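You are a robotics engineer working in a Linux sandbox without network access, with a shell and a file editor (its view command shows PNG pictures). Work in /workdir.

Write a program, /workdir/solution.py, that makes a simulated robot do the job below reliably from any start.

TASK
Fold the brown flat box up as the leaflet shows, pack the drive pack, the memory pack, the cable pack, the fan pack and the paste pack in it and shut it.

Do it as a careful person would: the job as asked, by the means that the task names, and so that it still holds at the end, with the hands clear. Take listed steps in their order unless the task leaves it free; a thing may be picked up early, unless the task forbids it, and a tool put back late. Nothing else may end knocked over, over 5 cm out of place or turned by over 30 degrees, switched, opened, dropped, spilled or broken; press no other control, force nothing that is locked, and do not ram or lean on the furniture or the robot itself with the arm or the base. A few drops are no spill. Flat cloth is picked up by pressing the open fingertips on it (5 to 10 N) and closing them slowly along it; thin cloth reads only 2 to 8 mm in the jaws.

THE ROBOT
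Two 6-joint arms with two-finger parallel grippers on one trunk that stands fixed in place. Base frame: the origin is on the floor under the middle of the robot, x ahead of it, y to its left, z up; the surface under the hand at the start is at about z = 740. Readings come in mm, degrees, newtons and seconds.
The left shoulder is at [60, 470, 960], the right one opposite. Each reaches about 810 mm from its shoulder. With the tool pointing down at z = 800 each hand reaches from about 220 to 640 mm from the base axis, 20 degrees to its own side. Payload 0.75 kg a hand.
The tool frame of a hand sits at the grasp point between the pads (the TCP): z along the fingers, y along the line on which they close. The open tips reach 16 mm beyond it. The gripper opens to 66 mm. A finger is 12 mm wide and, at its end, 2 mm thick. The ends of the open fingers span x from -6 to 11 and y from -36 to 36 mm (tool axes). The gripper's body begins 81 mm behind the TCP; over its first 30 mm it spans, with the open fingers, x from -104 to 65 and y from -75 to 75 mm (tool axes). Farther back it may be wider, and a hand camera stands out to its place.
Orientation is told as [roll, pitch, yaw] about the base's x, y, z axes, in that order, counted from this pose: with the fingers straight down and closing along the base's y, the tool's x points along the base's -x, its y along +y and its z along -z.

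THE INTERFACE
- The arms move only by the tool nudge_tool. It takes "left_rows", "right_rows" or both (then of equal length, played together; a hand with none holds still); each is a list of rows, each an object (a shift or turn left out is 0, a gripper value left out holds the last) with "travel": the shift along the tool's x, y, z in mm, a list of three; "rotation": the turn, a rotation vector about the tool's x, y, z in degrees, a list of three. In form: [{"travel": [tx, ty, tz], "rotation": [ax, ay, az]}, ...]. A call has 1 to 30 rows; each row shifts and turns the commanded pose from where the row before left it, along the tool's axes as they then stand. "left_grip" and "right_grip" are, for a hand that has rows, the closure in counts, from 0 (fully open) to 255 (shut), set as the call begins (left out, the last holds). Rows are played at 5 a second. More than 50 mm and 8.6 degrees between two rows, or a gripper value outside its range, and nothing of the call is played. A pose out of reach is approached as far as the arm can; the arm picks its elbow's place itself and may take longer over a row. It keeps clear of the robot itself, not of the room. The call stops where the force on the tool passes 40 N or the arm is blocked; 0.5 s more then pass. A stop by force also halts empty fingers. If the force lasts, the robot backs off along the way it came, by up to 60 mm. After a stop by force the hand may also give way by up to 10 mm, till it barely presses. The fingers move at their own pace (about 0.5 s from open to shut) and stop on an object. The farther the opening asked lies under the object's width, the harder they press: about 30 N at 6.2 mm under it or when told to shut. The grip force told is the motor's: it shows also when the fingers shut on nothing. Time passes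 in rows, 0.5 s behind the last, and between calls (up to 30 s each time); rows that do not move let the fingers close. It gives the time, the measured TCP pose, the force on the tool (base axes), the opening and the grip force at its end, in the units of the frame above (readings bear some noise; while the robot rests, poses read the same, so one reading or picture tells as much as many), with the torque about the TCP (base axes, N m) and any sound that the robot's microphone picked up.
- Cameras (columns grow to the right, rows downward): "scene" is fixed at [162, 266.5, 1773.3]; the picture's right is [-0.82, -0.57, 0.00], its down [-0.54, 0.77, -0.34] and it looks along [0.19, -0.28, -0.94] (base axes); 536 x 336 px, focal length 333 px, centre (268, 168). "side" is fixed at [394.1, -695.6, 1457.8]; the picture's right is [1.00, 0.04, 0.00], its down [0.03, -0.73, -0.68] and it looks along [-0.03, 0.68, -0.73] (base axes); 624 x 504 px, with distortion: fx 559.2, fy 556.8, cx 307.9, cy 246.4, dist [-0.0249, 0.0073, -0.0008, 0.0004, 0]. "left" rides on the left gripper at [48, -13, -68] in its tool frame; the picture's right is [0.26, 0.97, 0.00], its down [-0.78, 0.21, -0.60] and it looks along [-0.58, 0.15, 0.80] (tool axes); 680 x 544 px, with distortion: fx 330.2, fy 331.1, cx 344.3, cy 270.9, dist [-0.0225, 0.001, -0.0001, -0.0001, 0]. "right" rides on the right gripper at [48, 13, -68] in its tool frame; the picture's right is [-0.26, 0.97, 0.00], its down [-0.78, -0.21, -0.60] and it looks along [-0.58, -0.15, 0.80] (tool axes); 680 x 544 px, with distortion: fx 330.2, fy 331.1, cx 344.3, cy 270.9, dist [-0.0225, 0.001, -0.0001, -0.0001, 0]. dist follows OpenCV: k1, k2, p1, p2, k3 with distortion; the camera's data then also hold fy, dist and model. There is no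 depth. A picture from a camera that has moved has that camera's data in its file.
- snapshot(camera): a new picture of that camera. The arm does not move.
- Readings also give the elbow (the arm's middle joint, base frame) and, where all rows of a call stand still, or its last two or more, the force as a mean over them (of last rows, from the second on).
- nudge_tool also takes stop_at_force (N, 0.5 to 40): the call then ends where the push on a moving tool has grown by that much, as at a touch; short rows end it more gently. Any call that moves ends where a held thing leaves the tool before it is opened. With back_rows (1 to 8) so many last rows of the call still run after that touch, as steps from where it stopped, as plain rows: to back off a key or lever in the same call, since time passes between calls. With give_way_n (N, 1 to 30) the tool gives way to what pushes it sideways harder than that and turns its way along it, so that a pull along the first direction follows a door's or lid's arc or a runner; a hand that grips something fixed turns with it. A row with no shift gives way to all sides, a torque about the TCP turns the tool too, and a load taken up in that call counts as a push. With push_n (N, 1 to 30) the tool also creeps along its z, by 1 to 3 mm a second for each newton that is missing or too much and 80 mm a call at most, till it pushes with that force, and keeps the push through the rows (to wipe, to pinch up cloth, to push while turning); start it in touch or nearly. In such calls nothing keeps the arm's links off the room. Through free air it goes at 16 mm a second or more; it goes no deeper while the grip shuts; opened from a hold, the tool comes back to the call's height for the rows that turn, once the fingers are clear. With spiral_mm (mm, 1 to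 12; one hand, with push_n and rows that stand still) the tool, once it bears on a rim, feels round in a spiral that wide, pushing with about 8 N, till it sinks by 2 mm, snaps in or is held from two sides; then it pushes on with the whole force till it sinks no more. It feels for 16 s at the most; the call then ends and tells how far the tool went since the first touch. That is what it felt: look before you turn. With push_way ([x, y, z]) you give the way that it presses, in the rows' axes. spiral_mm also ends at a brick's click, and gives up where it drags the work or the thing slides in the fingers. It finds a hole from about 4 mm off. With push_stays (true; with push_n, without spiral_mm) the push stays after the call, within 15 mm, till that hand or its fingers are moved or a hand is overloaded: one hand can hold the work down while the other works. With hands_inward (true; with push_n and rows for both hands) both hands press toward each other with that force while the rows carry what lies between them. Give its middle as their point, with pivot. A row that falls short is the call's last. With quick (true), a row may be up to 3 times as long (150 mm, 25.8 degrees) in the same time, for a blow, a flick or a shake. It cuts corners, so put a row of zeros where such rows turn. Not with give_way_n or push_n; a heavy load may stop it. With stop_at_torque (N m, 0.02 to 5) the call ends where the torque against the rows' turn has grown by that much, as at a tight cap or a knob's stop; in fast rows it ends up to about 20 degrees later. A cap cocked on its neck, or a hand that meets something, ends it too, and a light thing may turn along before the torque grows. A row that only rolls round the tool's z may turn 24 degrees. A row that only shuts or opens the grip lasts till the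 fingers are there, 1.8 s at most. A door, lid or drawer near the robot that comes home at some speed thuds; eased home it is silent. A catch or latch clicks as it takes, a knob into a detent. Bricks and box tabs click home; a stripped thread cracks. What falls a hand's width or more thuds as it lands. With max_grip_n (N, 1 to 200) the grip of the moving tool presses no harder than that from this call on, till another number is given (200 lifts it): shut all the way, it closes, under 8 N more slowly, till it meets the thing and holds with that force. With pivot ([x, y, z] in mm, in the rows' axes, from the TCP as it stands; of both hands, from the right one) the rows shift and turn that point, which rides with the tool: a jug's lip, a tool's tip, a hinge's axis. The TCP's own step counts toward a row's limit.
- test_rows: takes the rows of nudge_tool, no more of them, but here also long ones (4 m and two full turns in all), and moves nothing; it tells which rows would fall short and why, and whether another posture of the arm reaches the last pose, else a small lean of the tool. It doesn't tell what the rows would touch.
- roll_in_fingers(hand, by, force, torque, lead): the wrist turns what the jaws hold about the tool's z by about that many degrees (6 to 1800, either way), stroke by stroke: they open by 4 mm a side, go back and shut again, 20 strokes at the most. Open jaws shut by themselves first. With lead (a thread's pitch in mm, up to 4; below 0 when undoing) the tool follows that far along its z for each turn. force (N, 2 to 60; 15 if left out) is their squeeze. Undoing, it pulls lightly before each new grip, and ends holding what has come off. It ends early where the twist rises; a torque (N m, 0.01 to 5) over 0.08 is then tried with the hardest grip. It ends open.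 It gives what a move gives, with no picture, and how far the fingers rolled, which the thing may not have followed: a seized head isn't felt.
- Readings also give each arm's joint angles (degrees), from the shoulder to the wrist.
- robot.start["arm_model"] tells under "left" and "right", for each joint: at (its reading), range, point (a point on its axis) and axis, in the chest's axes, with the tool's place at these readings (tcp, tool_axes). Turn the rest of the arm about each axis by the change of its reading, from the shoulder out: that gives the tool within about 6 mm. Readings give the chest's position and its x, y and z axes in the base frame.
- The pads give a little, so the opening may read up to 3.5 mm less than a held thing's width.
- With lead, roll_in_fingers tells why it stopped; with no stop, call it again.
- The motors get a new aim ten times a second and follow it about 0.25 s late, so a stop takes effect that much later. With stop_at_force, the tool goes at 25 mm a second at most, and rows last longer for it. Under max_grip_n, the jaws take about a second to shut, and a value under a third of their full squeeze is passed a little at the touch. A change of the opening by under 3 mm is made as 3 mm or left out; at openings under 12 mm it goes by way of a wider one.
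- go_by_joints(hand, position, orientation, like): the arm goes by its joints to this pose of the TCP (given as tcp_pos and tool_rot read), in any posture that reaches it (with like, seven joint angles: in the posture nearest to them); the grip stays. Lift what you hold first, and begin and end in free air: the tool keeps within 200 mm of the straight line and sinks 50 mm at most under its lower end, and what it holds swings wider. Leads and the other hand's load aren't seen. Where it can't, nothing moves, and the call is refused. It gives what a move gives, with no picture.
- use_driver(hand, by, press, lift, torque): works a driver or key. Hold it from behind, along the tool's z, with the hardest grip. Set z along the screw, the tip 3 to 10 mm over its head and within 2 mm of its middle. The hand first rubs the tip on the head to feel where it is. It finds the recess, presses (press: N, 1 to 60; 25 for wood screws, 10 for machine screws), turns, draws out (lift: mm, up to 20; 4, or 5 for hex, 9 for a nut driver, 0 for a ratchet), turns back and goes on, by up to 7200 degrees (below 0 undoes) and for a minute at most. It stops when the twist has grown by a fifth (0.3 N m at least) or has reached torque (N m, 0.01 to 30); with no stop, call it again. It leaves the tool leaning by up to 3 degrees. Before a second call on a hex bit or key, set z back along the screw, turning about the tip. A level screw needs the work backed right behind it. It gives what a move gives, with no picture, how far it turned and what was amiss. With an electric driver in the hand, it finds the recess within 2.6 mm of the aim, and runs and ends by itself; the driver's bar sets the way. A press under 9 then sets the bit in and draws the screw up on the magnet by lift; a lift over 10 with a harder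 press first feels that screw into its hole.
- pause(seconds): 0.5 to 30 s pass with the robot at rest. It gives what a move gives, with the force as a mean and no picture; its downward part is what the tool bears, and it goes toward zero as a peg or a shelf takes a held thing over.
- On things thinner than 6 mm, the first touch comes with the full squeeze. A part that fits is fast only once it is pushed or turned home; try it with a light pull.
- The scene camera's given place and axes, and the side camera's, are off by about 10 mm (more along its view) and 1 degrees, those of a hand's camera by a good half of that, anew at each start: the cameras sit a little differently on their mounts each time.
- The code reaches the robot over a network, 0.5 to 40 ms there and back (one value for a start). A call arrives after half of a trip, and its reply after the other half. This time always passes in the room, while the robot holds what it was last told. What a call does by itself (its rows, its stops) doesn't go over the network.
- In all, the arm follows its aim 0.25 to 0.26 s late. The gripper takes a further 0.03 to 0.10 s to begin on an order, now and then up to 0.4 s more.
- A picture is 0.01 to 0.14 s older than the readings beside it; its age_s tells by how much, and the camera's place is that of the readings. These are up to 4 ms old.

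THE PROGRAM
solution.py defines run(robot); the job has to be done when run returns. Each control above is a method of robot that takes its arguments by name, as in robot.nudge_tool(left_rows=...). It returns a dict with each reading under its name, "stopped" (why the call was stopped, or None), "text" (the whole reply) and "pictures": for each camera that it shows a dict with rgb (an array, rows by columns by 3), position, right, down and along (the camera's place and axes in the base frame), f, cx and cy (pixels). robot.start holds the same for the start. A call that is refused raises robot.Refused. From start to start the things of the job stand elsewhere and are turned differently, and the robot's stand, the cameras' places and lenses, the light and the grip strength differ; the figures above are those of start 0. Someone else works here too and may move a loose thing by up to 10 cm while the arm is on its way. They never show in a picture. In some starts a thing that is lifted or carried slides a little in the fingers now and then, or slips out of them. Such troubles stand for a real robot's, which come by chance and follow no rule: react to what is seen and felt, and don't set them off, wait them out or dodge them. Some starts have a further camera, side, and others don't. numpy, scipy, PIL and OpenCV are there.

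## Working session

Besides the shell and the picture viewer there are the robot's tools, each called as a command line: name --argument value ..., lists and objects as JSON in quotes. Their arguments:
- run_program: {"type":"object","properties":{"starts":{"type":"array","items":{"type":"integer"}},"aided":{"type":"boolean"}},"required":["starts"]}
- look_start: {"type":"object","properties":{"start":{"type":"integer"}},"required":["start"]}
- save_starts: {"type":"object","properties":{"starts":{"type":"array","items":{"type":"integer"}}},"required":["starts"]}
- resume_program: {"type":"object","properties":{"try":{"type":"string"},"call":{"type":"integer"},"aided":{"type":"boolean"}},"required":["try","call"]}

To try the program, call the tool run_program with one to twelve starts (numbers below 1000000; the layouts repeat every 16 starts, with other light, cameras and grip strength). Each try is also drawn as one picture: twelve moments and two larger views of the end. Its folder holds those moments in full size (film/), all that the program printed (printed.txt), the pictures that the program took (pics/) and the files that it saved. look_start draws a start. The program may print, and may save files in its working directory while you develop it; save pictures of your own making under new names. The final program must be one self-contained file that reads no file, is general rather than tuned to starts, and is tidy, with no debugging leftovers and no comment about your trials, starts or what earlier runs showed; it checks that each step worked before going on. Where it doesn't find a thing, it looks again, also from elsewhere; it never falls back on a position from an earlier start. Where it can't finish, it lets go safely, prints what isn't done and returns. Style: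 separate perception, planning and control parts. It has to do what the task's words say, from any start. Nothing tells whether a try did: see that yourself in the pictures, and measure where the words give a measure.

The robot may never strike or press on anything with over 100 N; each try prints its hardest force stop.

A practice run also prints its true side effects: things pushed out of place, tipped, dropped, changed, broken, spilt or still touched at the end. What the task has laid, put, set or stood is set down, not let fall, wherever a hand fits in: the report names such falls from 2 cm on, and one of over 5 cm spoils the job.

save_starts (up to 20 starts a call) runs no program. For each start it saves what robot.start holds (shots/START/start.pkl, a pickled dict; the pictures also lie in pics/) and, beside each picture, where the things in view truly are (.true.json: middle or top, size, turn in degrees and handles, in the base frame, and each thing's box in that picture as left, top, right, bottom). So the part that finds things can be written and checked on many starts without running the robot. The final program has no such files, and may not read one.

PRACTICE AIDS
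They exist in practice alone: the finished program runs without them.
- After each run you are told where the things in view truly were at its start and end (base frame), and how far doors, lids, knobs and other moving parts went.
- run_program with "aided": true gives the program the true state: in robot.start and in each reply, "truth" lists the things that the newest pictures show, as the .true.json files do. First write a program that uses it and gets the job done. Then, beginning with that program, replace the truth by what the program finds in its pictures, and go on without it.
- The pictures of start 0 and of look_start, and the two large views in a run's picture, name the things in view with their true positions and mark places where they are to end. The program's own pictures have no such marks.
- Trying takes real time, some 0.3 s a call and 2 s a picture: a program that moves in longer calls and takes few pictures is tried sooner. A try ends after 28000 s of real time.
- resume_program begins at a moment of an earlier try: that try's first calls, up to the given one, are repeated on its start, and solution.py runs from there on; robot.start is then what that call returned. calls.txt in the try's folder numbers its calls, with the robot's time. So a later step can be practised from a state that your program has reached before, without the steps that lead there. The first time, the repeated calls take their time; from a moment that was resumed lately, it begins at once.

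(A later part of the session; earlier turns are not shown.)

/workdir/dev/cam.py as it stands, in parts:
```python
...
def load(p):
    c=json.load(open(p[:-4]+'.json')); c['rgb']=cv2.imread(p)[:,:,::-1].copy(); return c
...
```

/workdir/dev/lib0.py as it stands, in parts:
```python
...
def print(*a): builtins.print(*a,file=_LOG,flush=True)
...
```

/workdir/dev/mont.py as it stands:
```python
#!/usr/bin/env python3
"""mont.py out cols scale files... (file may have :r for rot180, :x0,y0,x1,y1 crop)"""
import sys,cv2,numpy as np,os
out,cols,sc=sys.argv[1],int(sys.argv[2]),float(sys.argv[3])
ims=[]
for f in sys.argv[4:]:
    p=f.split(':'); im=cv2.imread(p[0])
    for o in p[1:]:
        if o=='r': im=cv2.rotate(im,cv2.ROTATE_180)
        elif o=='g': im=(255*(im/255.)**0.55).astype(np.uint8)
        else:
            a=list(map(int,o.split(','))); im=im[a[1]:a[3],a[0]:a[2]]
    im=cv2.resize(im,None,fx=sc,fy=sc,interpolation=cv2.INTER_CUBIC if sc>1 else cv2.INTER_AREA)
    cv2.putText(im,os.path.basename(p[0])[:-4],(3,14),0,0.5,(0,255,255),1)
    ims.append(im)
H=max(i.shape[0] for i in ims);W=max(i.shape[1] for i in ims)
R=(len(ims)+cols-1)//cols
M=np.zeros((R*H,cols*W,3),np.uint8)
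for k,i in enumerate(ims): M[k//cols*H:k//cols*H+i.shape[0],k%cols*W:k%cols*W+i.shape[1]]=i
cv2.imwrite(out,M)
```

```bash
cd /workdir; cat src/f_fold.py; cat dev/x17.py dev/x16.py dev/x15.py; ls start0/pics; cat start0/pics/000_scene.true.json 2>/dev/null | head -c 300; ls shots/1 shots/1/pics
```

```text
    # ---- working with one hand while the other holds the box down

    def look_at_box(self, *cameras):
        """Refresh the box's place from these cameras."""
        self.scene.expect_place()
        pictures = [self.arms.picture(camera) for camera in cameras]
        for picture in pictures:
            self.scene.fit(picture)
        return pictures

    def take_hold(self, hold, press=HOLDING):
        """From above its place, press a hand on the box, or take a wall between its fingers and press that down."""
        arms, hand = self.arms, hold.hand
        spot = self.scene.frame @ inverse(hold.frame) @ hold.poses[0]
        arms[hand].contact = TIP
        if hold.wall is None:
            arms.move({hand: moved(spot, Z * 6)}, free=True)
            arms.settle(hand, within=2.0)
            arms.move({hand: spot}, 4.0, {hand: -Z * press})
        else:
            arms.move({hand: [moved(spot, Z * 50), spot]}, 15.0, free=True)
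            arms.settle(hand, within=2.0)
            arms.grip(hand, 0, rows=2)
            log('pinch', arms.opening(hand), arms.reply[hand + '_gripper_force'])  # DEV
            if press:
                arms.move({hand: spot}, 4.0, {hand: -Z * press})

    def take_up(self, plan, press=HOLDING):
        """Bring both hands over their places, look, and take hold of the box."""
        hold = plan.hold
        log(plan.hand, 'room', plan.room, 'pen', plan.penalty, 'hold', hold.wall, hold.room, hold.penalty)  # DEV
        hold.frame = self.scene.frame
        self.arms.travel({plan.hand: plan.poses[0], hold.hand: hold.poses[1]},
                         openings={plan.hand: getattr(plan, 'start_opening', plan.opening), hold.hand: hold.opening})
        self.look_at_box(*HANDS)
        self.take_hold(hold, press)
        self.look_at_box(plan.hand)
        B('held'); T('held')  # DEV

    def work(self, plan, steps, step=6.0, **options):
        """Lead the working hand through these (pose, force)."""
        poses, forces = zip(*steps)
        self.arms.move({plan.hand: list(poses)}, step, {plan.hand: forces}, **options)

    def lift_off(self, hand, opening=None):
        self.arms.move({hand: moved(self.arms[hand].goal, Z * 1)}, forces={hand: NO_FORCE})
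        if opening is not None:
            self.arms.grip(hand, opening)
        self.arms.move({hand: moved(self.arms[hand].goal, Z * 72)})

    def let_go(self, plan, last):
        """Lift the working hand to this pose, and the holding hand off the box."""
        self.work(plan, [(last, NO_FORCE)], 20.0)
        self.lift_off(plan.hold.hand, plan.hold.wall and PINCH)

    def carry_box(self, place):
        """Draw the box over the table to this place, by a standing wall."""
        scene, arms = self.scene, self.arms
        plan = plan_carry(scene, place)
        hand, plan.hold.frame = plan.hand, scene.frame
        log('carry', hand, plan.hold.wall, scene.place, '->', np.array(place), plan.room, plan.penalty)  # DEV
        arms.travel({hand: plan.hold.poses[1], other_hand(hand): parked(other_hand(hand))}, openings={hand: PINCH})
        self.look_at_box(hand)
        self.take_hold(plan.hold, 0)
        start = arms[hand].goal
        way = [move @ start for move in box_way(scene.place, place)]
        arms.move({hand: [moved(pose, Z * 4) for pose in way] + way[-1:]}, 12.0, free=True)
        arms.settle(hand, within=3.0)
        frame = arms[hand].pose @ inverse(start) @ scene.frame
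        self.lift_off(hand, PINCH)
        scene.expect_place((*frame[:2, 3], heading_of(frame)))
        B('felt')  # DEV
        self.look_at_box("scene", hand)
        B('seen'); T('carried')  # DEV

    def slide_box(self, place):
        """Draw the box over the table toward this place, with the fingertips pressed on its floor."""
        scene, arms = self.scene, self.arms
        plan = plan_slide(scene, place)
        hand = plan.hand
        log('slide', hand, scene.place, '->', np.array(place), plan.room)  # DEV
        arms.travel({hand: plan.poses[0], other_hand(hand): parked(other_hand(hand))}, openings={hand: WIDEST})
        arms[hand].contact = TIP
        arms.move({hand: moved(plan.poses[1], Z * 6)}, free=True)
        arms.move({hand: plan.poses[1]}, 4.0, {hand: -Z * DRAWING})
        start = arms[hand].pose
        way = plan.poses[-2][:3, 3] - plan.poses[1][:3, 3]
        drag = 0.6 * DRAWING * way / max(np.linalg.norm(way), 25.0) - Z * DRAWING
        arms.move({hand: plan.poses[2:-1]}, 8.0, {hand: drag})
        end = arms[hand].pose
        arms[hand].goal = moved(arms[hand].goal, (end - arms[hand].goal)[:3, 3] * [1, 1, 0])
        self.lift_off(hand)
        frame = end @ inverse(start) @ scene.frame
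        scene.expect_place((*frame[:2, 3], heading_of(frame)))
        B('felt')  # DEV
        scene.expect_place(None, 15.0, 6.0)
        for camera in ("scene", hand):
            scene.fit(arms.picture(camera))
        B('seen'); T('slid')  # DEV

    # ---- folding

    def tip(self, plan, pinned):
        """Give a pair of flat panels their first bend."""
        scene, arms = self.scene, self.arms
        self.take_up(plan, PINNING)
        hand, scoop, length = plan.hand, plan.scoop, LENGTH[kind(pinned)]
        pivot, reach = Space(scene).hinge(pinned) @ turn(Z, 180), plan.span + length
        arms[hand].contact = scoop.contact()
        arms.move({hand: scoop.at(pivot, reach + 8, 0, 8)}, free=True)
        arms.settle(hand, within=1.5)
        self.work(plan, [(scoop.at(pivot, reach + 7, 0), -Z * 4)], 4.0)
        self.work(plan, [(scoop.at(pivot, reach - 1, 0), hinge_force(pivot, 0, push) - Z * 4) for push in (2, EDGE_PUSH)], 2.0)
        N('pushed', plan, pivot)  # DEV
        for angles in ((8, 16, 24, 32, 39, 46), (39, 32, 24, 16)):
            self.work(plan, [(scoop.at(pivot, reach - 1, angle), hinge_force(pivot, angle, EDGE_PUSH, 1.5))
                             for angle in angles], 12.0)
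            N('tipped', plan, pivot)  # DEV
        self.work(plan, [(scoop.at(pivot, reach + beyond, angle, above, 9), NO_FORCE)
                         for beyond, angle, above in ((-1, 15, 0), (14, 12, 0), (12, 0, 2))], 12.0)
        N('out', plan, pivot)  # DEV
        self.work(plan, [(scoop.at(pivot, reach, angle, 0, tilt) @ rigid(Z * depth), hinge_force(pivot, -tilt, push))
                         for angle, tilt, depth, push in REGRIP], 10.0)
        arms.wait(2.0)
        N('again', plan, pivot)  # DEV
        self.pinch_fold(plan, scoop.at(pivot, reach - 25, TIPPED - 4, 0, 30, 0), pivot @ rigid(X * plan.span), length)
        scene.expect_angle(pinned, 23, 8)
        scene.expect_angle(twin(pinned), 48, 8)

    def pinch_fold(self, plan, pinch, hinge, length):
        """Shut the fingers on a raised panel, take the other hand away, and stand the panel upright on its crease."""
        arms, hand = self.arms, plan.hand
        arms[hand].contact = TIP
        self.work(plan, [(pinch, NO_FORCE)], 9.0, openings={hand: 0})
        arms.grip(hand, 0)
        N('pinched', plan, hinge)  # DEV
        self.lift_off(plan.hold.hand, plan.hold.wall and PINCH)
        self.work(plan, [(plan.scoop.at(hinge, length - 25, 90, above, tilt, 0), -Z * press)
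                         for above, tilt, press in ((14, 12, 0), (0, 0, 5))], 10.0)
        arms.wait(1.5)
        N('down', plan, hinge)  # DEV
        self.work(plan, [(plan.scoop.at(hinge, length - 22, 72, 0, 12, 0), NO_FORCE)], 8.0)
        arms.grip(hand, PINCH)
        arms.move({hand: moved(backed(arms[hand].goal, 35), Z * 40)})

    def fold_lid_panel(self, plan, name):
        """Tip the tray by its front wall, pinch a wing or the flap in the air, set it down and fold it over."""
        scene, arms = self.scene, self.arms
        self.take_up(plan, 0)
        hand, holder, first = plan.hand, plan.hold.hand, TIPPING[kind(name)][1]
        space = Space(scene, angles={"back": 0, "lid": 0})
        grasp = inverse(space.frame) @ arms[holder].goal
        arms[hand].contact = TIP
        arms.move({holder: [tipped(space, name, share) @ grasp for share in (0.25, 0.5, 0.75, 1.0)]}, 15.0, free=True)
        pinch = pinching_panel(space, name, plan.scoop, first, 1.0)
        N('tipped', plan, space.hinge(name)); arms.picture(hand)  # DEV
        arms.move({hand: pinch}, 15.0, free=True)
        N('round', plan, space.hinge(name)); arms.picture(hand)  # DEV
        arms.grip(hand, 0, rows=2)
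        N('pinched', plan, space.hinge(name)); arms.picture(hand)  # DEV
        shares = (0.75, 0.5, 0.25, 0.0)
        arms.move({holder: [tipped(space, name, share) @ grasp for share in shares],
                   hand: [pinching_panel(space, name, plan.scoop, 90 + share * (first - 90), share) for share in shares]}, 15.0)
        N('down', plan, space.hinge(name))  # DEV
        self.work(plan, [(pinching_panel(space, name, plan.scoop, angle), -Z * 4)
                         for angle in (105, 120, 132, OVERFOLD[kind(name)])], 10.0)
        arms.wait(SETTING)
        N('over', plan, space.hinge(name))  # DEV
        self.work(plan, [(pinching_panel(space, name, plan.scoop, angle), NO_FORCE) for angle in (120, 100)], 15.0)
        arms.grip(hand, 30)
        arms.move({hand: backed(arms[hand].goal, 50)})
        self.flatten(plan, name, space)

    def flatten(self, plan, name, space):
        """Press a standing wing or the flap over by its edge; the steep push keeps the box from sliding."""
        arms, hand, hinge = self.arms, plan.hand, space.hinge(name)
        arms.move({hand: [on_edge(space, name, plan.scoop, 80, above) for above in (30, 5)]}, free=True, openings={hand: 0})
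        self.work(plan, [(on_edge(space, name, plan.scoop, 82), -Z * 14)] * 2, 5.0)
        N('on edge', plan, hinge)  # DEV
        for a in [(angle, hinge[:3, :3] @ (-inward, 0, -down)) for angle, inward, down in
                         ((95, 6, 17), (112, 5, 13), (130, 3, 10), (FLATTEN[kind(name)], 1, 9))]:
            self.work(plan, [(on_edge(space, name, plan.scoop, a[0]), a[1])], 5.0)
            N('flat', plan, hinge)  # DEV
        arms.wait(SETTING)
        self.work(plan, [(on_edge(space, name, plan.scoop, angle, above), NO_FORCE) for angle, above in ((135, 4), (105, 10))], 12.0)
        self.let_go(plan, on_edge(space, name, plan.scoop, 90, 50))
        self.scene.expect_angle(name, 95, 6)

    def sweep(self, plan, name):
        """Fold a panel over whose edge is off the table."""
        scene, arms = self.scene, self.arms
        self.take_up(plan)
        hinge, length = Space(scene).hinge(name), LENGTH[kind(name)]
        scoop, end = plan.scoop, OVERFOLD[kind(name)]
        arms[plan.hand].contact = scoop.contact()
        start = max(scene.angles[name] - 25, 0)
        arms.move({plan.hand: [scoop.at(hinge, length + 10, start, 40), scoop.at(hinge, length + 10, start, 4)]}, free=True)
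        self.work(plan, [(scoop.at(hinge, length + 2, start), -Z * 2)]
                  + [(scoop.at(hinge, length - inset, angle), hinge_force(hinge, angle, push, 2 + angle / 32))
                     for inset, angle, push in ((6, 25, 3), (12, 55, 0), (12, 85, 0), (12, 112, 0), (12, end, 0))
                     if angle > start])
        arms.wait(SETTING)
        N('over', plan, hinge)  # DEV
        self.work(plan, [(scoop.at(hinge, length + beyond, angle), NO_FORCE) for beyond, angle in ((-12, 100), (-4, 50))], 10.0)
        self.let_go(plan, scoop.at(hinge, length - 4, 50, 50))
        scene.expect_angle(name, 82, 6)

    def fold_ear(self, plan, name):
        scene = self.scene
        self.take_up(plan, 8.0)
        space = Space(scene, angles={PANELS[name][0]: 88})
        hinge = hinge_frame(space.panels[PANELS[name][0]], name)
        self.arms[plan.hand].contact = TIP
        start = against_ear(space, name, plan.first, plan.axes, 8)
        self.arms.move({plan.hand: [moved(start, Z * 65), start]}, free=True)
        self.work(plan, [(against_ear(space, name, angle, plan.axes), hinge_force(hinge, angle, 0, angle / 90))
                         for angle in np.linspace(plan.first, OVERFOLD[kind(name)], 8)], 8.0)
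        self.arms.wait(SETTING)
        N('ear', plan, hinge)  # DEV
        self.work(plan, [(against_ear(space, name, angle, plan.axes), NO_FORCE) for angle in (125, 100, 76)], 12.0)
        self.let_go(plan, moved(against_ear(space, name, 76, plan.axes), Z * 65))
        scene.expect_angle(name, 90, 6)

    def fold_front(self, plan):
        scene, arms = self.scene, self.arms
        self.take_up(plan, 0)
        hand, holder, scoop = plan.hand, plan.hold.hand, plan.scoop
        hinge, down = hinge_frame(scene.frame, "front"), arms[holder].goal
        arms[hand].contact = scoop.contact(0)
        arms.move({holder: moved(down, Z * LIFT), hand: scoop.at(hinge, 135, 0, 8, 40, 0)}, 15.0, openings={hand: 0})
        N('lifted', plan, hinge); arms.picture(hand)  # DEV
        arms.move({hand: scoop.at(hinge, 94, 0, 8, 40, 0)}, 10.0)
        N('under', plan, hinge)  # DEV
        arms.move({holder: down, hand: scoop.at(hinge, *FRONT_SWEEP[0], 0, 40, 0)}, 5.0,
                  {hand: hinge_force(hinge, 60, 0, 3)})
        arms.move({holder: down}, forces={holder: -Z * 15})
        N('down', plan, hinge)  # DEV
        for radius, angle in FRONT_SWEEP[1:]:
            self.work(plan, [(scoop.at(hinge, radius, angle, 0, 40, 0), hinge_force(hinge, angle, 0, 3))], 8.0)
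            N('up', plan, hinge)  # DEV
        for radius, angle, tilt, opening in ROLL:
            arms[hand].contact = scoop.contact(opening)
            self.work(plan, [(scoop.at(hinge @ RIDGE, radius, angle, 0, tilt, opening),
                              hinge_force(hinge, min(angle, 180), 0, 6))], 5.0, openings={hand: opening})
            N('roll', plan, hinge @ RIDGE)  # DEV
        arms[hand].contact = TIP
        CK('astride')  # DEV
        self.lock_front(plan, hinge)

    def lock_front(self, plan, hinge):
        """Squeeze the rolled wall together, and push its inner half down till the tabs click."""
        scene, arms, hand = self.scene, self.arms, plan.hand

        def astride(inward, height):
            return plan.scoop.at(hinge @ rigid(X * -inward), height, 90, 0, 0, 0)

        arms.heard = ""
        self.work(plan, [(astride(9, 4), -Z * 9)], 4.0, openings={hand: 28})
        N('low', plan, hinge)  # DEV
        self.work(plan, [(astride(5, 9), NO_FORCE)], 4.0, openings={hand: 0})
        if arms.grip(hand, 0, rows=2) > 11:
            self.work(plan, [(astride(5, 11), Z * 8)], 4.0)
        N('shut', plan, hinge)  # DEV
        shut = arms[hand].pose
        self.work(plan, [(shut, NO_FORCE)], max_grip_n=8)
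        self.work(plan, [(moved(shut, Z * -2), -Z * 20)] * 6)
        N('dragged', plan, hinge)  # DEV
        self.work(plan, [(arms[hand].pose, NO_FORCE)], openings={hand: 26})
        top = moved(shut, Z * (TABLE + 55 - apply(shut, TIP)[2]))
        self.work(plan, [(moved(top, Z * 14), NO_FORCE)], 20.0, max_grip_n=200)
        N('over', plan, hinge)  # DEV
        if arms.heard.count("click") < 2:
            arms.grip(hand, 0)
            self.work(plan, [(top, -Z * 12)] + [(top, -Z * 24)] * 4, 8.0)
            N('pressed', plan, hinge)  # DEV
        self.let_go(plan, moved(top, Z * 30))
        for name in family("front") + ["side+", "side-", "front ear+", "front ear-"]:
            scene.expect_angle(name, 90, 1.5)

    def shut_lid(self, plan):
        scene, arms = self.scene, self.arms
        self.take_up(plan, 0)
        hand, holder, space = plan.hand, plan.hold.hand, Space(scene)
        frame, down = space.frame, arms[holder].goal

        def pushing(steps, force):
            return [(pose, force * way) for pose, way in (on_lid(frame, plan.axes, *step) for step in steps)]

        arms[hand].contact = TIP
        arms.move({holder: tipped(space, "flap", 0.7) @ inverse(frame) @ down, hand: under_lid(frame, plan.axes, 20)}, 12.0)
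        T('tipped')  # DEV
        arms.move({hand: under_lid(frame, plan.axes, -24)}, 12.0)
        T('under')  # DEV
        arms.move({holder: down, hand: on_lid(frame, plan.axes, *RAISING[0])[0]}, 8.0)
        T('down')  # DEV
        self.work(plan, pushing(RAISING[1:], 3), 15.0)
        arms.wait(2.0)
        T('raised')  # DEV
        self.work(plan, pushing([(70, 8, 140), (44, 6, 146)], 0), 15.0)
        T('relaxed')  # DEV
        ridge = on_ridge(arms[holder].pose, frame)
        arms.grip(holder, 24)
        arms.move({holder: [moved(down, Z * 45), moved(ridge, Z * 14)]}, 15.0, free=True)
        arms.grip(holder, 0)
        arms.move({holder: moved(ridge, Z * 5)}, free=True)
        arms.settle(holder, within=1.5)
        arms.move({holder: ridge}, 4.0, {holder: -Z * 14})
        T('ridge'); S(holder); arms.picture(holder); CK('raised')  # DEV
        for s in pushing(CLOSING, 3):
            self.work(plan, [s], 10.0)
            T('close'); S(hand)  # DEV
        arms.picture(holder)  # DEV
        arms.move({holder: moved(ridge, Z * 1)}, forces={holder: NO_FORCE})
        arms.move({holder: backed(moved(ridge, Z * 8), 50)})
        T('left')  # DEV
        for s in pushing(SHUTTING, 3):
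            self.work(plan, [s], 6.0)
            T('shut'); S(hand)  # DEV
        for f in (8, 14, 20):
            self.work(plan, pushing(SHUTTING[-1:], f), 8.0)
            T('press'); S(hand)  # DEV
        arms.wait(3.0)
        CK('pressed'); arms.picture(holder)  # DEV
        self.work(plan, pushing(SHUTTING[-1:], 0), 8.0)
        T('eased')  # DEV
        arms.move({hand: moved(arms[hand].goal, Z * 70)}, 6.0)
        T('off')  # DEV
def main(j):
    for n in ('wing+','wing-'):
        p=plan_lid_panel(j.scene,n); sp=Space(j.scene,angles={'back':0,'lid':0}); p.poses[0]=on_edge(sp,n,p.scoop,80,40); j.take_up(p,0)
        j.flatten(p,n,Space(j.scene,angles={'back':0,'lid':0})); j.look_at_box(p.hand,'scene'); B(); T(n); sync()
    CK('wings')
    p=plan_lid(j.scene); j.shut_lid(p); j.arms.wait(15); T('waited'); j.arms.picture('right'); j.arms.picture('left')
def main(j):
    p=plan_lid(j.scene); j.shut_lid(p); j.arms.wait(15); T('waited'); j.arms.picture('right'); j.arms.picture('left')
def main(j):
    scene,arms=j.scene,j.arms
    for h in HANDS:
        arms[h].lag=np.array([SAG + STICTION, SAG - STICTION]); arms.swing(h,moved(arms[h].pose,Z*20)); S(h)
    sp=Space(scene,None,{'back':0,'lid':0},without=['flap']); hinge=sp.hinge('flap')
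    plans=[]
    for flip in (1,-1):
        s=Scoop(0,0,flip); plans.append(Plan('left',[s.at(hinge,40,60,60,6,0),s.at(hinge,34,175,0,6,0)],0,0.0,scoop=s))
    w=Space(scene); plan=paired(sp.fitting(plans),w.fitting(pinching_plans(['right'],w,['front'])))
    j.take_up(plan,6); s=plan.scoop; arms['left'].contact=TIP
    hinge=Space(scene,None,{'back':0,'lid':0}).hinge('flap')
    arms.move({'left':s.at(hinge,34,55,0,6,0)},free=True); N('beside',plan,hinge)
    for a in (90,110,130,145,160,172,178):
        j.work(plan,[(s.at(hinge,35,a-5,0,6,0),hinge_force(hinge,a,4,9))]); N('a%d'%a,plan,hinge)
    j.work(plan,[(s.at(hinge,35,173,0,6,0),hinge_force(hinge,180,0,20))]); arms.wait(5); N('hard',plan,hinge); arms.picture('left')
    j.work(plan,[(s.at(hinge,35,a,0,6,0),NO_FORCE) for a in (150,120,90,65)],10.0)
    j.let_go(plan,s.at(hinge,35,65,70,6,0)); arms.picture('left'); T('end'); sync(); CK('flat')
000_left.json
000_left.png
000_right.json
000_right.png
000_scene.json
000_scene.png
000_side.json
000_side.png
shots/1:
pics
start.pkl

shots/1/pics:
000_left.json
000_left.png
000_left.true.json
000_right.json
000_right.png
000_right.true.json
000_scene.json
000_scene.png
000_scene.true.json
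000_side.json
000_side.png
000_side.true.json
```

```bash
cd /workdir; ls -t v | head -60; ls runs; python3 - <<'E'
import json
d=json.load(open('shots/1/pics/000_scene.true.json'))
print(type(d), d.keys() if isinstance(d,dict) else '')
L=d if isinstance(d,list) else [v for v in d.values() if isinstance(v,list)][0]
for x in L: print({k:v for k,v in x.items() if k!='box'})
E
```

```text
a.png
mos.png
b.png
leaf.png
sides0.png
scenes1.png
scenes0.png
002_start0
003_start0
004_start0
005_start0
006_start9
007_start9
008_start9
009_start9
010_start9
011_start10
011_start23
011_start5
012_start21
012_start9
013_start5
014_start5
015_start5
016_start5
017_start5
018_start5
019_start10
019_start5
019_start7
020_start10
020_start5
021_start7
022_start7
023_start7
024_start7
025_start7
026_start7
027_start7
028_start7
029_start0
029_start10
029_start5
029_start7
030_start7
031_start1
031_start6
031_start7
031_start8
032_start1
033_start1
034_start1
035_start1
036_start1
037_start1
038_start1
039_start1
040_start1
041_start1
042_start1
043_start1
044_start1
045_start1
046_start1
<class 'dict'> dict_keys(['time_s', 'things'])
{'name': 'brown flat box', 'centre': [411.0, -69.0, 741.0], 'size': [203.0, 173.0, 3.0], 'yaw': -12.0, 'tilt': 0, 'foot_top_z': [740.0, 743.0]}
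{'name': 'drive pack', 'centre': [428.0, 339.0, 748.0], 'size': [46.0, 90.0, 17.0], 'yaw': -74.0, 'tilt': 0, 'foot_top_z': [740.0, 757.0]}
{'name': 'brown flat box inside', 'top': [412.0, -67.0, 743.0], 'size': [176.0, 136.0], 'yaw': -12.0}
{'name': 'memory pack', 'centre': [293.0, 329.0, 748.0], 'size': [40.0, 82.0, 16.0], 'yaw': -3.0, 'tilt': 0, 'foot_top_z': [740.0, 756.0]}
{'name': 'cable pack', 'centre': [481.0, -332.0, 749.0], 'size': [42.0, 78.0, 18.0], 'yaw': -141.0, 'tilt': 0, 'foot_top_z': [740.0, 758.0]}
{'name': 'fan pack', 'centre': [430.0, -488.0, 749.0], 'size': [52.0, 52.0, 18.0], 'yaw': 110.0, 'tilt': 0, 'foot_top_z': [740.0, 758.0]}
{'name': 'paste pack', 'centre': [575.0, 380.0, 749.0], 'size': [24.0, 96.0, 18.0], 'yaw': -101.0, 'tilt': 0, 'foot_top_z': [740.0, 758.0]}
{'name': 'brown flat box front wall', 'centre': [388.0, -180.0, 741.0], 'moves': 'turns', 'axis': [-0.98, 0.21, 0.0], 'pivot': [393.0, -154.0, 741.0], 'now': -0.0, 'shut_open': [90.0, 0.0]}
{'name': 'brown flat box wall top', 'centre': [381.0, -209.0, 741.0], 'moves': 'turns', 'axis': [-0.98, 0.21, 0.0], 'pivot': [382.0, -206.0, 741.0], 'now': -0.0, 'shut_open': [90.0, 0.0]}
{'name': 'brown flat box inner wall', 'centre': [375.0, -238.0, 741.0], 'handles': [[372.0, -256.0, 741.0]], 'moves': 'turns', 'axis': [-0.98, 0.21, 0.0], 'pivot': [381.0, -212.0, 741.0], 'now': -0.0, 'shut_open': [90.0, 0.0]}
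{'name': 'brown flat box left front ear', 'centre': [263.0, -153.0, 741.0], 'handles': [[268.0, -177.0, 741.0]], 'moves': 'turns', 'axis': [-0.98, 0.21, 0.0], 'pivot': [268.0, -124.0, 741.0], 'now': -0.0, 'shut_open': [90.0, 0.0]}
{'name': 'brown flat box left lid wing', 'centre': [343.0, 175.0, 741.0], 'handles': [[330.0, 191.0, 741.0]], 'moves': 'turns', 'axis': [0.21, 0.98, 0.0], 'pivot': [362.0, 168.0, 741.0], 'now': 0.0, 'shut_open': [90.0, 0.0]}
{'name': 'brown flat box right front ear', 'centre': [513.0, -206.0, 741.0], 'handles': [[504.0, -227.0, 741.0]], 'moves': 'turns', 'axis': [-0.98, 0.21, 0.0], 'pivot': [520.0, -177.0, 741.0], 'now': -0.0, 'shut_open': [90.0, 0.0]}
{'name': 'brown flat box left side', 'centre': [286.0, -42.0, 741.0], 'moves': 'turns', 'axis': [0.21, 0.98, 0.0], 'pivot': [312.0, -48.0, 741.0], 'now': 0.0, 'shut_open': [90.0, 0.0]}
{'name': 'brown flat box left back ear', 'centre': [309.0, 68.0, 741.0], 'handles': [[324.0, 88.0, 741.0]], 'moves': 'turns', 'axis': [0.98, -0.21, 0.0], 'pivot': [303.0, 39.0, 741.0], 'now': 0.0, 'shut_open': [90.0, 0.0]}
{'name': 'brown flat box right side', 'centre': [537.0, -96.0, 741.0], 'moves': 'turns', 'axis': [-0.21, -0.98, 0.0], 'pivot': [511.0, -90.0, 741.0], 'now': 0.0, 'shut_open': [90.0, 0.0]}
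```

```bash
cd /workdir; cat runs/046*/log.txt | cut -c1-220 | tail -60; ls runs/046*/ runs/046*/pics | head -60
```

```text
[375] on edge tip(r43,64° y7) F1,18 w0/26 | (405, -53, 742, 7, 0) fwall=90 innerwall=102 -side=89 flap=102 +fear=90 +wing=81 +side=89 walltop=78
[376] flat tip(r39,88° y7) F1,14 w0/25 | (405, -53, 742, 7, 0) fwall=90 innerwall=102 -side=89 flap=102 +fear=90 +wing=104 +side=89 walltop=78
[377] flat tip(r36,116° y7) F3,2 w0/26 | (406, -54, 742, 7, 0) fwall=90 innerwall=102 -side=89 flap=102 +fear=90 +wing=126 +side=89 walltop=78
[378] flat tip(r31,140° y6) F3,5 w0/26 | (406, -54, 742, 8, 0) fwall=90 innerwall=102 -side=89 flap=102 +fear=90 +wing=148 +side=89 walltop=78
[379] flat tip(r31,163° y6) F1,5 w0/26 | (405, -53, 742, 8, 0) fwall=90 innerwall=102 flap=102 +fear=90 +wing=167 +side=89 walltop=78
      est  [404.4 -49.2   8. ] front=89 ridge=78 inner=101 lid=1 flap=103 side+=90 front ear+=88 back ear+=97 wing+=97 side-=89 front ear-=87 back ear-=97 wing-=81
[387] wing+ (403, -53, 741, 7, 0) fwall=90 innerwall=101 -side=89 lid=-1 flap=102 +bear=96 +wing=99 +side=89 walltop=78
left room 7.7 pen 1.1 hold front 18.3 3.1
pinch 8.2 32.9
      est held [403.5 -47.2   7.9] front=90 ridge=78 inner=101 lid=-1 flap=102 side+=89 front ear+=88 back ear+=96 wing+=99 side-=88 front ear-=87 back ear-=97 wing-=80
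[394] held (403, -52, 742, 7, 0) fwall=90 innerwall=102 -bear=96 -fear=90 -wing=81 -side=89 lid=-1 flap=102 walltop=78
[396] on edge tip(r45,60° y26) F6,20 w0/25 | (403, -52, 742, 7, 0) fwall=90 innerwall=102 -bear=96 -fear=90 -wing=80 -side=89 flap=102 walltop=78
[397] flat tip(r36,96° y25) F1,14 w0/26 | (403, -52, 742, 7, 0) fwall=90 innerwall=102 -bear=96 -fear=90 -wing=114 -side=89 flap=102 walltop=78
[398] flat tip(r32,114° y22) F6,6 w0/26 | (403, -52, 742, 7, 0) fwall=90 innerwall=102 -fear=90 -wing=130 -side=89 flap=102 walltop=78
[399] flat tip(r30,130° y21) F8,5 w0/25 | (403, -52, 742, 7, 0) fwall=90 innerwall=102 -fear=90 -wing=142 -side=89 flap=102 walltop=78
[400] flat tip(r28,162° y21) F6,7 w0/26 | (403, -52, 742, 7, 0) fwall=90 innerwall=102 -fear=90 -wing=166 -side=89 flap=102 walltop=78
      est  [403.7 -49.5   8.1] front=89 ridge=78 inner=101 lid=2 flap=103 side+=90 front ear+=87 back ear+=96 wing+=102 side-=88 front ear-=87 back ear-=97 wing-=94
[408] wing- (403, -53, 741, 8, 0) bwall=1 fwall=90 innerwall=101 -bear=96 -wing=99 -side=89 lid=-1 flap=102 walltop=78
CK wings 408 t 548.6 pics 10
left room 20.0 pen 0.0 hold front 18.9 0.0
pinch 8.2 32.9
      est held [402.9 -45.8   7.9] front=89 ridge=78 inner=101 lid=1 flap=102 side+=90 front ear+=87 back ear+=96 wing+=99 side-=89 front ear-=87 back ear-=96 wing-=97
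[414] held (403, -50, 742, 8, 0) fwall=90 innerwall=102 -fear=90 -side=89 lid=-1 flap=102 +wing=99 +side=89 walltop=78
[415] tipped (405, -54, 757, 7, 11) fwall=90 innerwall=102 -fear=90 -wing=99 -side=89 lid=-1 flap=102 +side=89 walltop=78
[416] under (405, -54, 757, 7, 11) fwall=90 innerwall=102 -fear=90 -wing=99 lid=-1 flap=102 +wing=99 +side=89 walltop=78
[417] down (406, -52, 745, 7, 1) fwall=90 innerwall=101 -fear=90 -wing=99 lid=9 flap=102 +wing=99 +side=89 walltop=79
[419] raised (406, -52, 745, 7, 1) fwall=90 innerwall=101 -fear=90 -wing=99 lid=10 flap=102 +wing=99 +side=89 walltop=80
[420] relaxed (405, -52, 744, 7, 0) fwall=90 innerwall=101 -fear=90 -wing=99 lid=2 flap=102 +wing=99 +side=89 walltop=80
[427] ridge (405, -52, 741, 7, 0) fwall=90 innerwall=100 -fear=90 -wing=99 lid=2 flap=102 +wing=99 +side=89 walltop=79
      r tip [ -1.5 -88.   55.4] err [-2.8 -1.5 -2.6] rot [-0.   0.3  0.1] F [ 1 -1 20] w 0.0 23.6
CK raised 428 t 579.8 pics 14
[429] close (405, -52, 742, 7, 0) fwall=90 innerwall=100 -fear=90 -wing=99 lid=3 flap=102 +wing=99 +side=89 walltop=79
      l tip [ -3.4 167.2 184.7] err [-3.4 -4.   2.8] rot [-0.3 -0.7 -0.8] F [-3  3  2] w 0.0 25.7
[430] close (405, -52, 742, 7, 0) fwall=90 innerwall=100 -fear=90 -wing=99 lid=5 flap=102 +wing=99 +side=89 walltop=79
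      l tip [ -3.7 105.6 197.6] err [-3.7 -2.1  0. ] rot [ 0.2 -0.3 -0.6] F [-4  7  1] w 0.0 25.9
[431] close (405, -52, 742, 7, 0) fwall=90 innerwall=100 -fear=90 -wing=99 lid=13 flap=102 +wing=99 +side=89 walltop=79
      l tip [ -3.9  54.3 191.6] err [-3.9 -1.7 -2.2] rot [ 0.1  0.  -0.3] F [-5  8  0] w 0.0 25.6
[432] close (405, -52, 742, 7, 0) fwall=90 innerwall=100 -fear=90 -wing=99 lid=28 flap=102 +wing=99 +side=89 walltop=79
      l tip [ -0.7  19.8 174.6] err [-0.7  1.  -3. ] rot [ 0.4 -0.1 -0.3] F [-4  9  1] w 0.0 25.5
[433] close (405, -52, 741, 7, 0) fwall=90 innerwall=100 -fear=90 -wing=99 lid=46 flap=102 +wing=99 +side=89 walltop=79
      l tip [ -1.7 -12.2 146.1] err [-1.7  1.  -4.3] rot [ 0.3  0.1 -0.2] F [-4  9  2] w 0.0 25.4
[434] close (405, -52, 741, 7, 0) fwall=90 innerwall=100 -fear=90 -wing=99 -side=89 lid=65 flap=102 +wing=99 walltop=79
      l tip [ -2.5 -33.8 111.6] err [-2.5  0.5 -5.9] rot [ 0.5  0.  -0.3] F [-4  8  4] w 0.0 25.9
[437] left (405, -52, 741, 7, 0) fwall=90 innerwall=100 -fear=90 -wing=99 -side=89 lid=65 flap=102 +wing=99 walltop=79
[438] shut (406, -53, 741, 7, 0) fwall=90 innerwall=100 -fear=90 -wing=99 -side=89 lid=76 flap=102 +wing=99 walltop=79
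      l tip [ -2.9 -41.9  89.8] err [-2.9  1.2 -6.6] rot [ 0.4  0.1 -0.5] F [-5  9  4] w 0.0 25.8
[439] shut (406, -54, 741, 7, 0) fwall=90 innerwall=100 -fear=90 -wing=99 -side=89 lid=86 flap=102 +wing=99 walltop=79
      l tip [ -2.3 -46.4  67.8] err [-2.3  1.5 -8.4] rot [ 0.8  0.2 -0.6] F [-6  8  4] w 0.0 25.9
[440] shut (407, -54, 741, 7, 0) fwall=90 innerwall=100 -fear=90 -wing=99 -side=90 lid=91 flap=102 +wing=99 walltop=79
      l tip [ -0.6 -48.7  55.7] err [-0.6  0.8 -4.4] rot [ 0.5  0.4 -0.2] F [-5  7  6] w 0.0 25.6
[441] press (407, -54, 741, 7, 0) fwall=90 innerwall=100 -fear=90 -wing=99 -side=90 lid=92 flap=102 +wing=99 walltop=79
      l tip [ -0.7 -49.3  53.4] err [-0.7  0.2 -6.7] rot [ 0.4  0.3 -0.2] F [-3  5 10] w 0.0 25.9
[442] press (407, -54, 741, 7, 0) fwall=90 innerwall=100 -fear=90 -wing=99 -side=90 lid=92 flap=102 +wing=99 walltop=79
      l tip [ -2.3 -49.9  53.2] err [-2.3 -0.4 -6.9] rot [ 0.5  0.3 -0.2] F [-2  3 15] w 0.0 26.0
[443] press (407, -54, 741, 7, 0) fwall=90 innerwall=100 -fear=90 -wing=99 -side=90 lid=92 flap=102 +wing=99 walltop=79
      l tip [ -3.4 -50.2  52.5] err [-3.4 -0.7 -7.5] rot [ 0.5  0.4 -0.3] F [-3  3 22] w 0.0 25.8
CK pressed 444 t 601.3 pics 15
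[446] eased (407, -54, 741, 7, 0) fwall=90 innerwall=100 -fear=90 -wing=99 -side=90 lid=92 flap=102 +wing=99 walltop=79
[447] off (407, -56, 742, 8, 0) fwall=90 innerwall=100 -fear=90 -wing=99 -side=90 lid=70 flap=102 +wing=99 walltop=79
[448] waited (407, -56, 742, 8, 0) fwall=90 innerwall=100 -fear=90 -wing=99 -side=90 lid=70 flap=102 +wing=99 walltop=79
runs/046_start1/:
calls.txt
ck_pressed.pkl
ck_raised.pkl
ck_wings.pkl
film
film.png
log.txt
pics
printed.txt
solution.py

runs/046_start1/pics:
425_scene.json
425_scene.png
427_left.json
427_left.png
428_right.json
428_right.png
431_left.json
431_left.png
445_left.json
445_left.png
446_scene.json
446_scene.png
448_left.json
448_left.png
449_right.json
449_right.png
453_left.json
453_left.png
467_left.json
467_left.png
468_scene.json
468_scene.png
470_left.json
470_left.png
471_right.json
471_right.png
474_left.json
474_left.png
489_right.json
489_right.png
496_right.json
496_right.png
506_right.json
506_right.png
511_right.json
511_right.png
512_left.json
512_left.png
```

View /workdir/v/leaf.png

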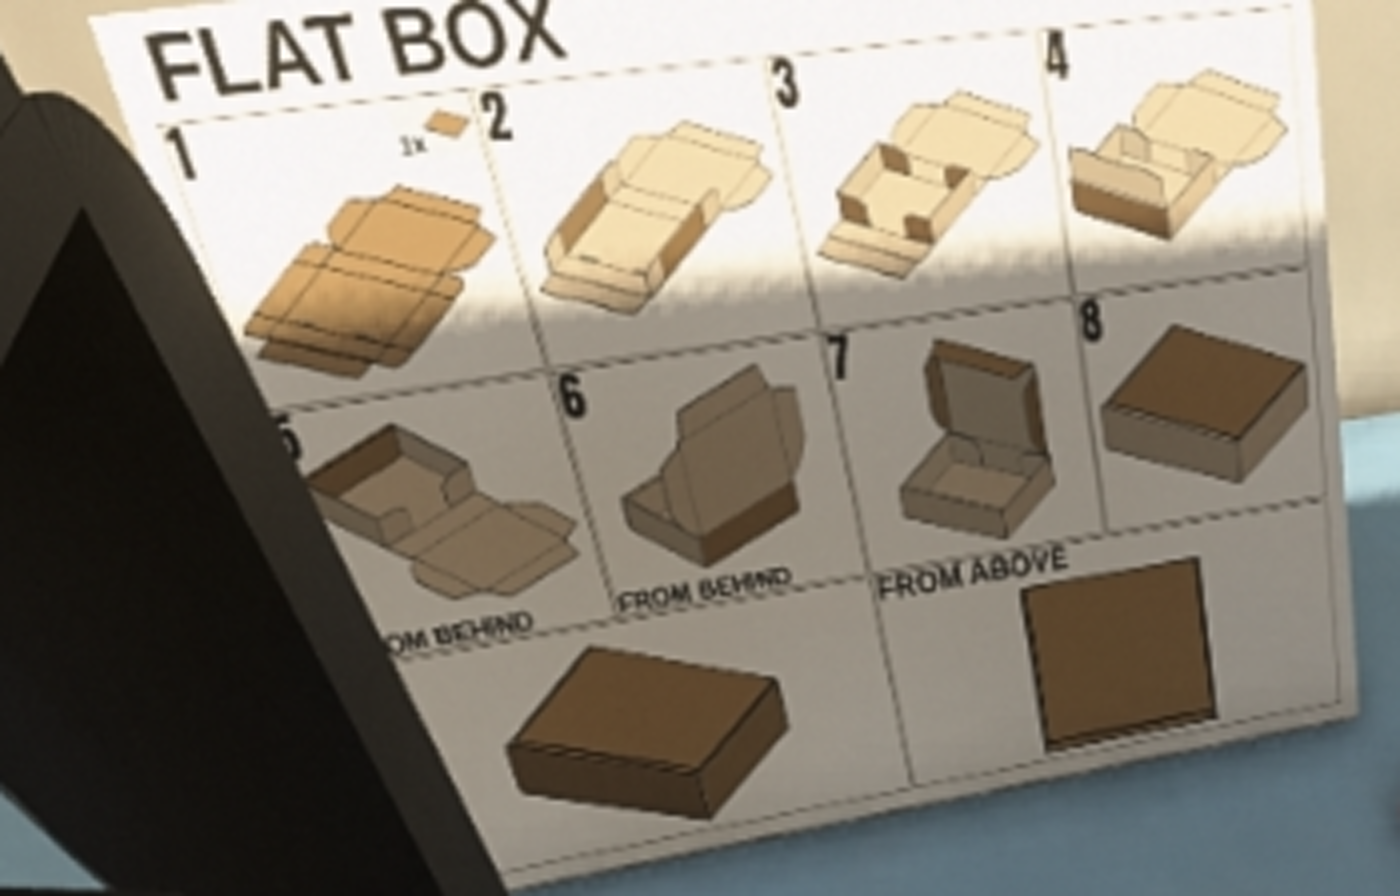

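View /workdir/runs/046_start1/pics/506_right.png

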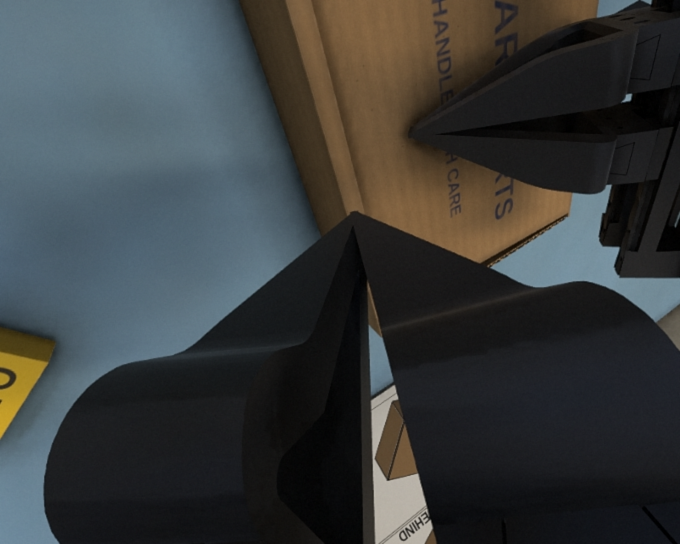

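```bash
cd /workdir; python3 - <<'E'
import cv2,json,glob
for k in range(16):
    for f in glob.glob(f'shots/{k}/pics/*.true.json'):
        for x in json.load(open(f))['things']:
            if 'leaf' in x['name'] or 'sheet' in x['name']: print(k,f,x)
im=cv2.imread('start0/pics/000_side.png'); print(im.shape)
E
cat runs/046*/printed.txt | head -20; python3 dev/mont.py v/a.png 2 1 shots/0/pics/000_right.png shots/1/pics/000_right.png shots/2/pics/000_left.png shots/4/pics/000_right.png
```

```text
(504, 624, 3)
```

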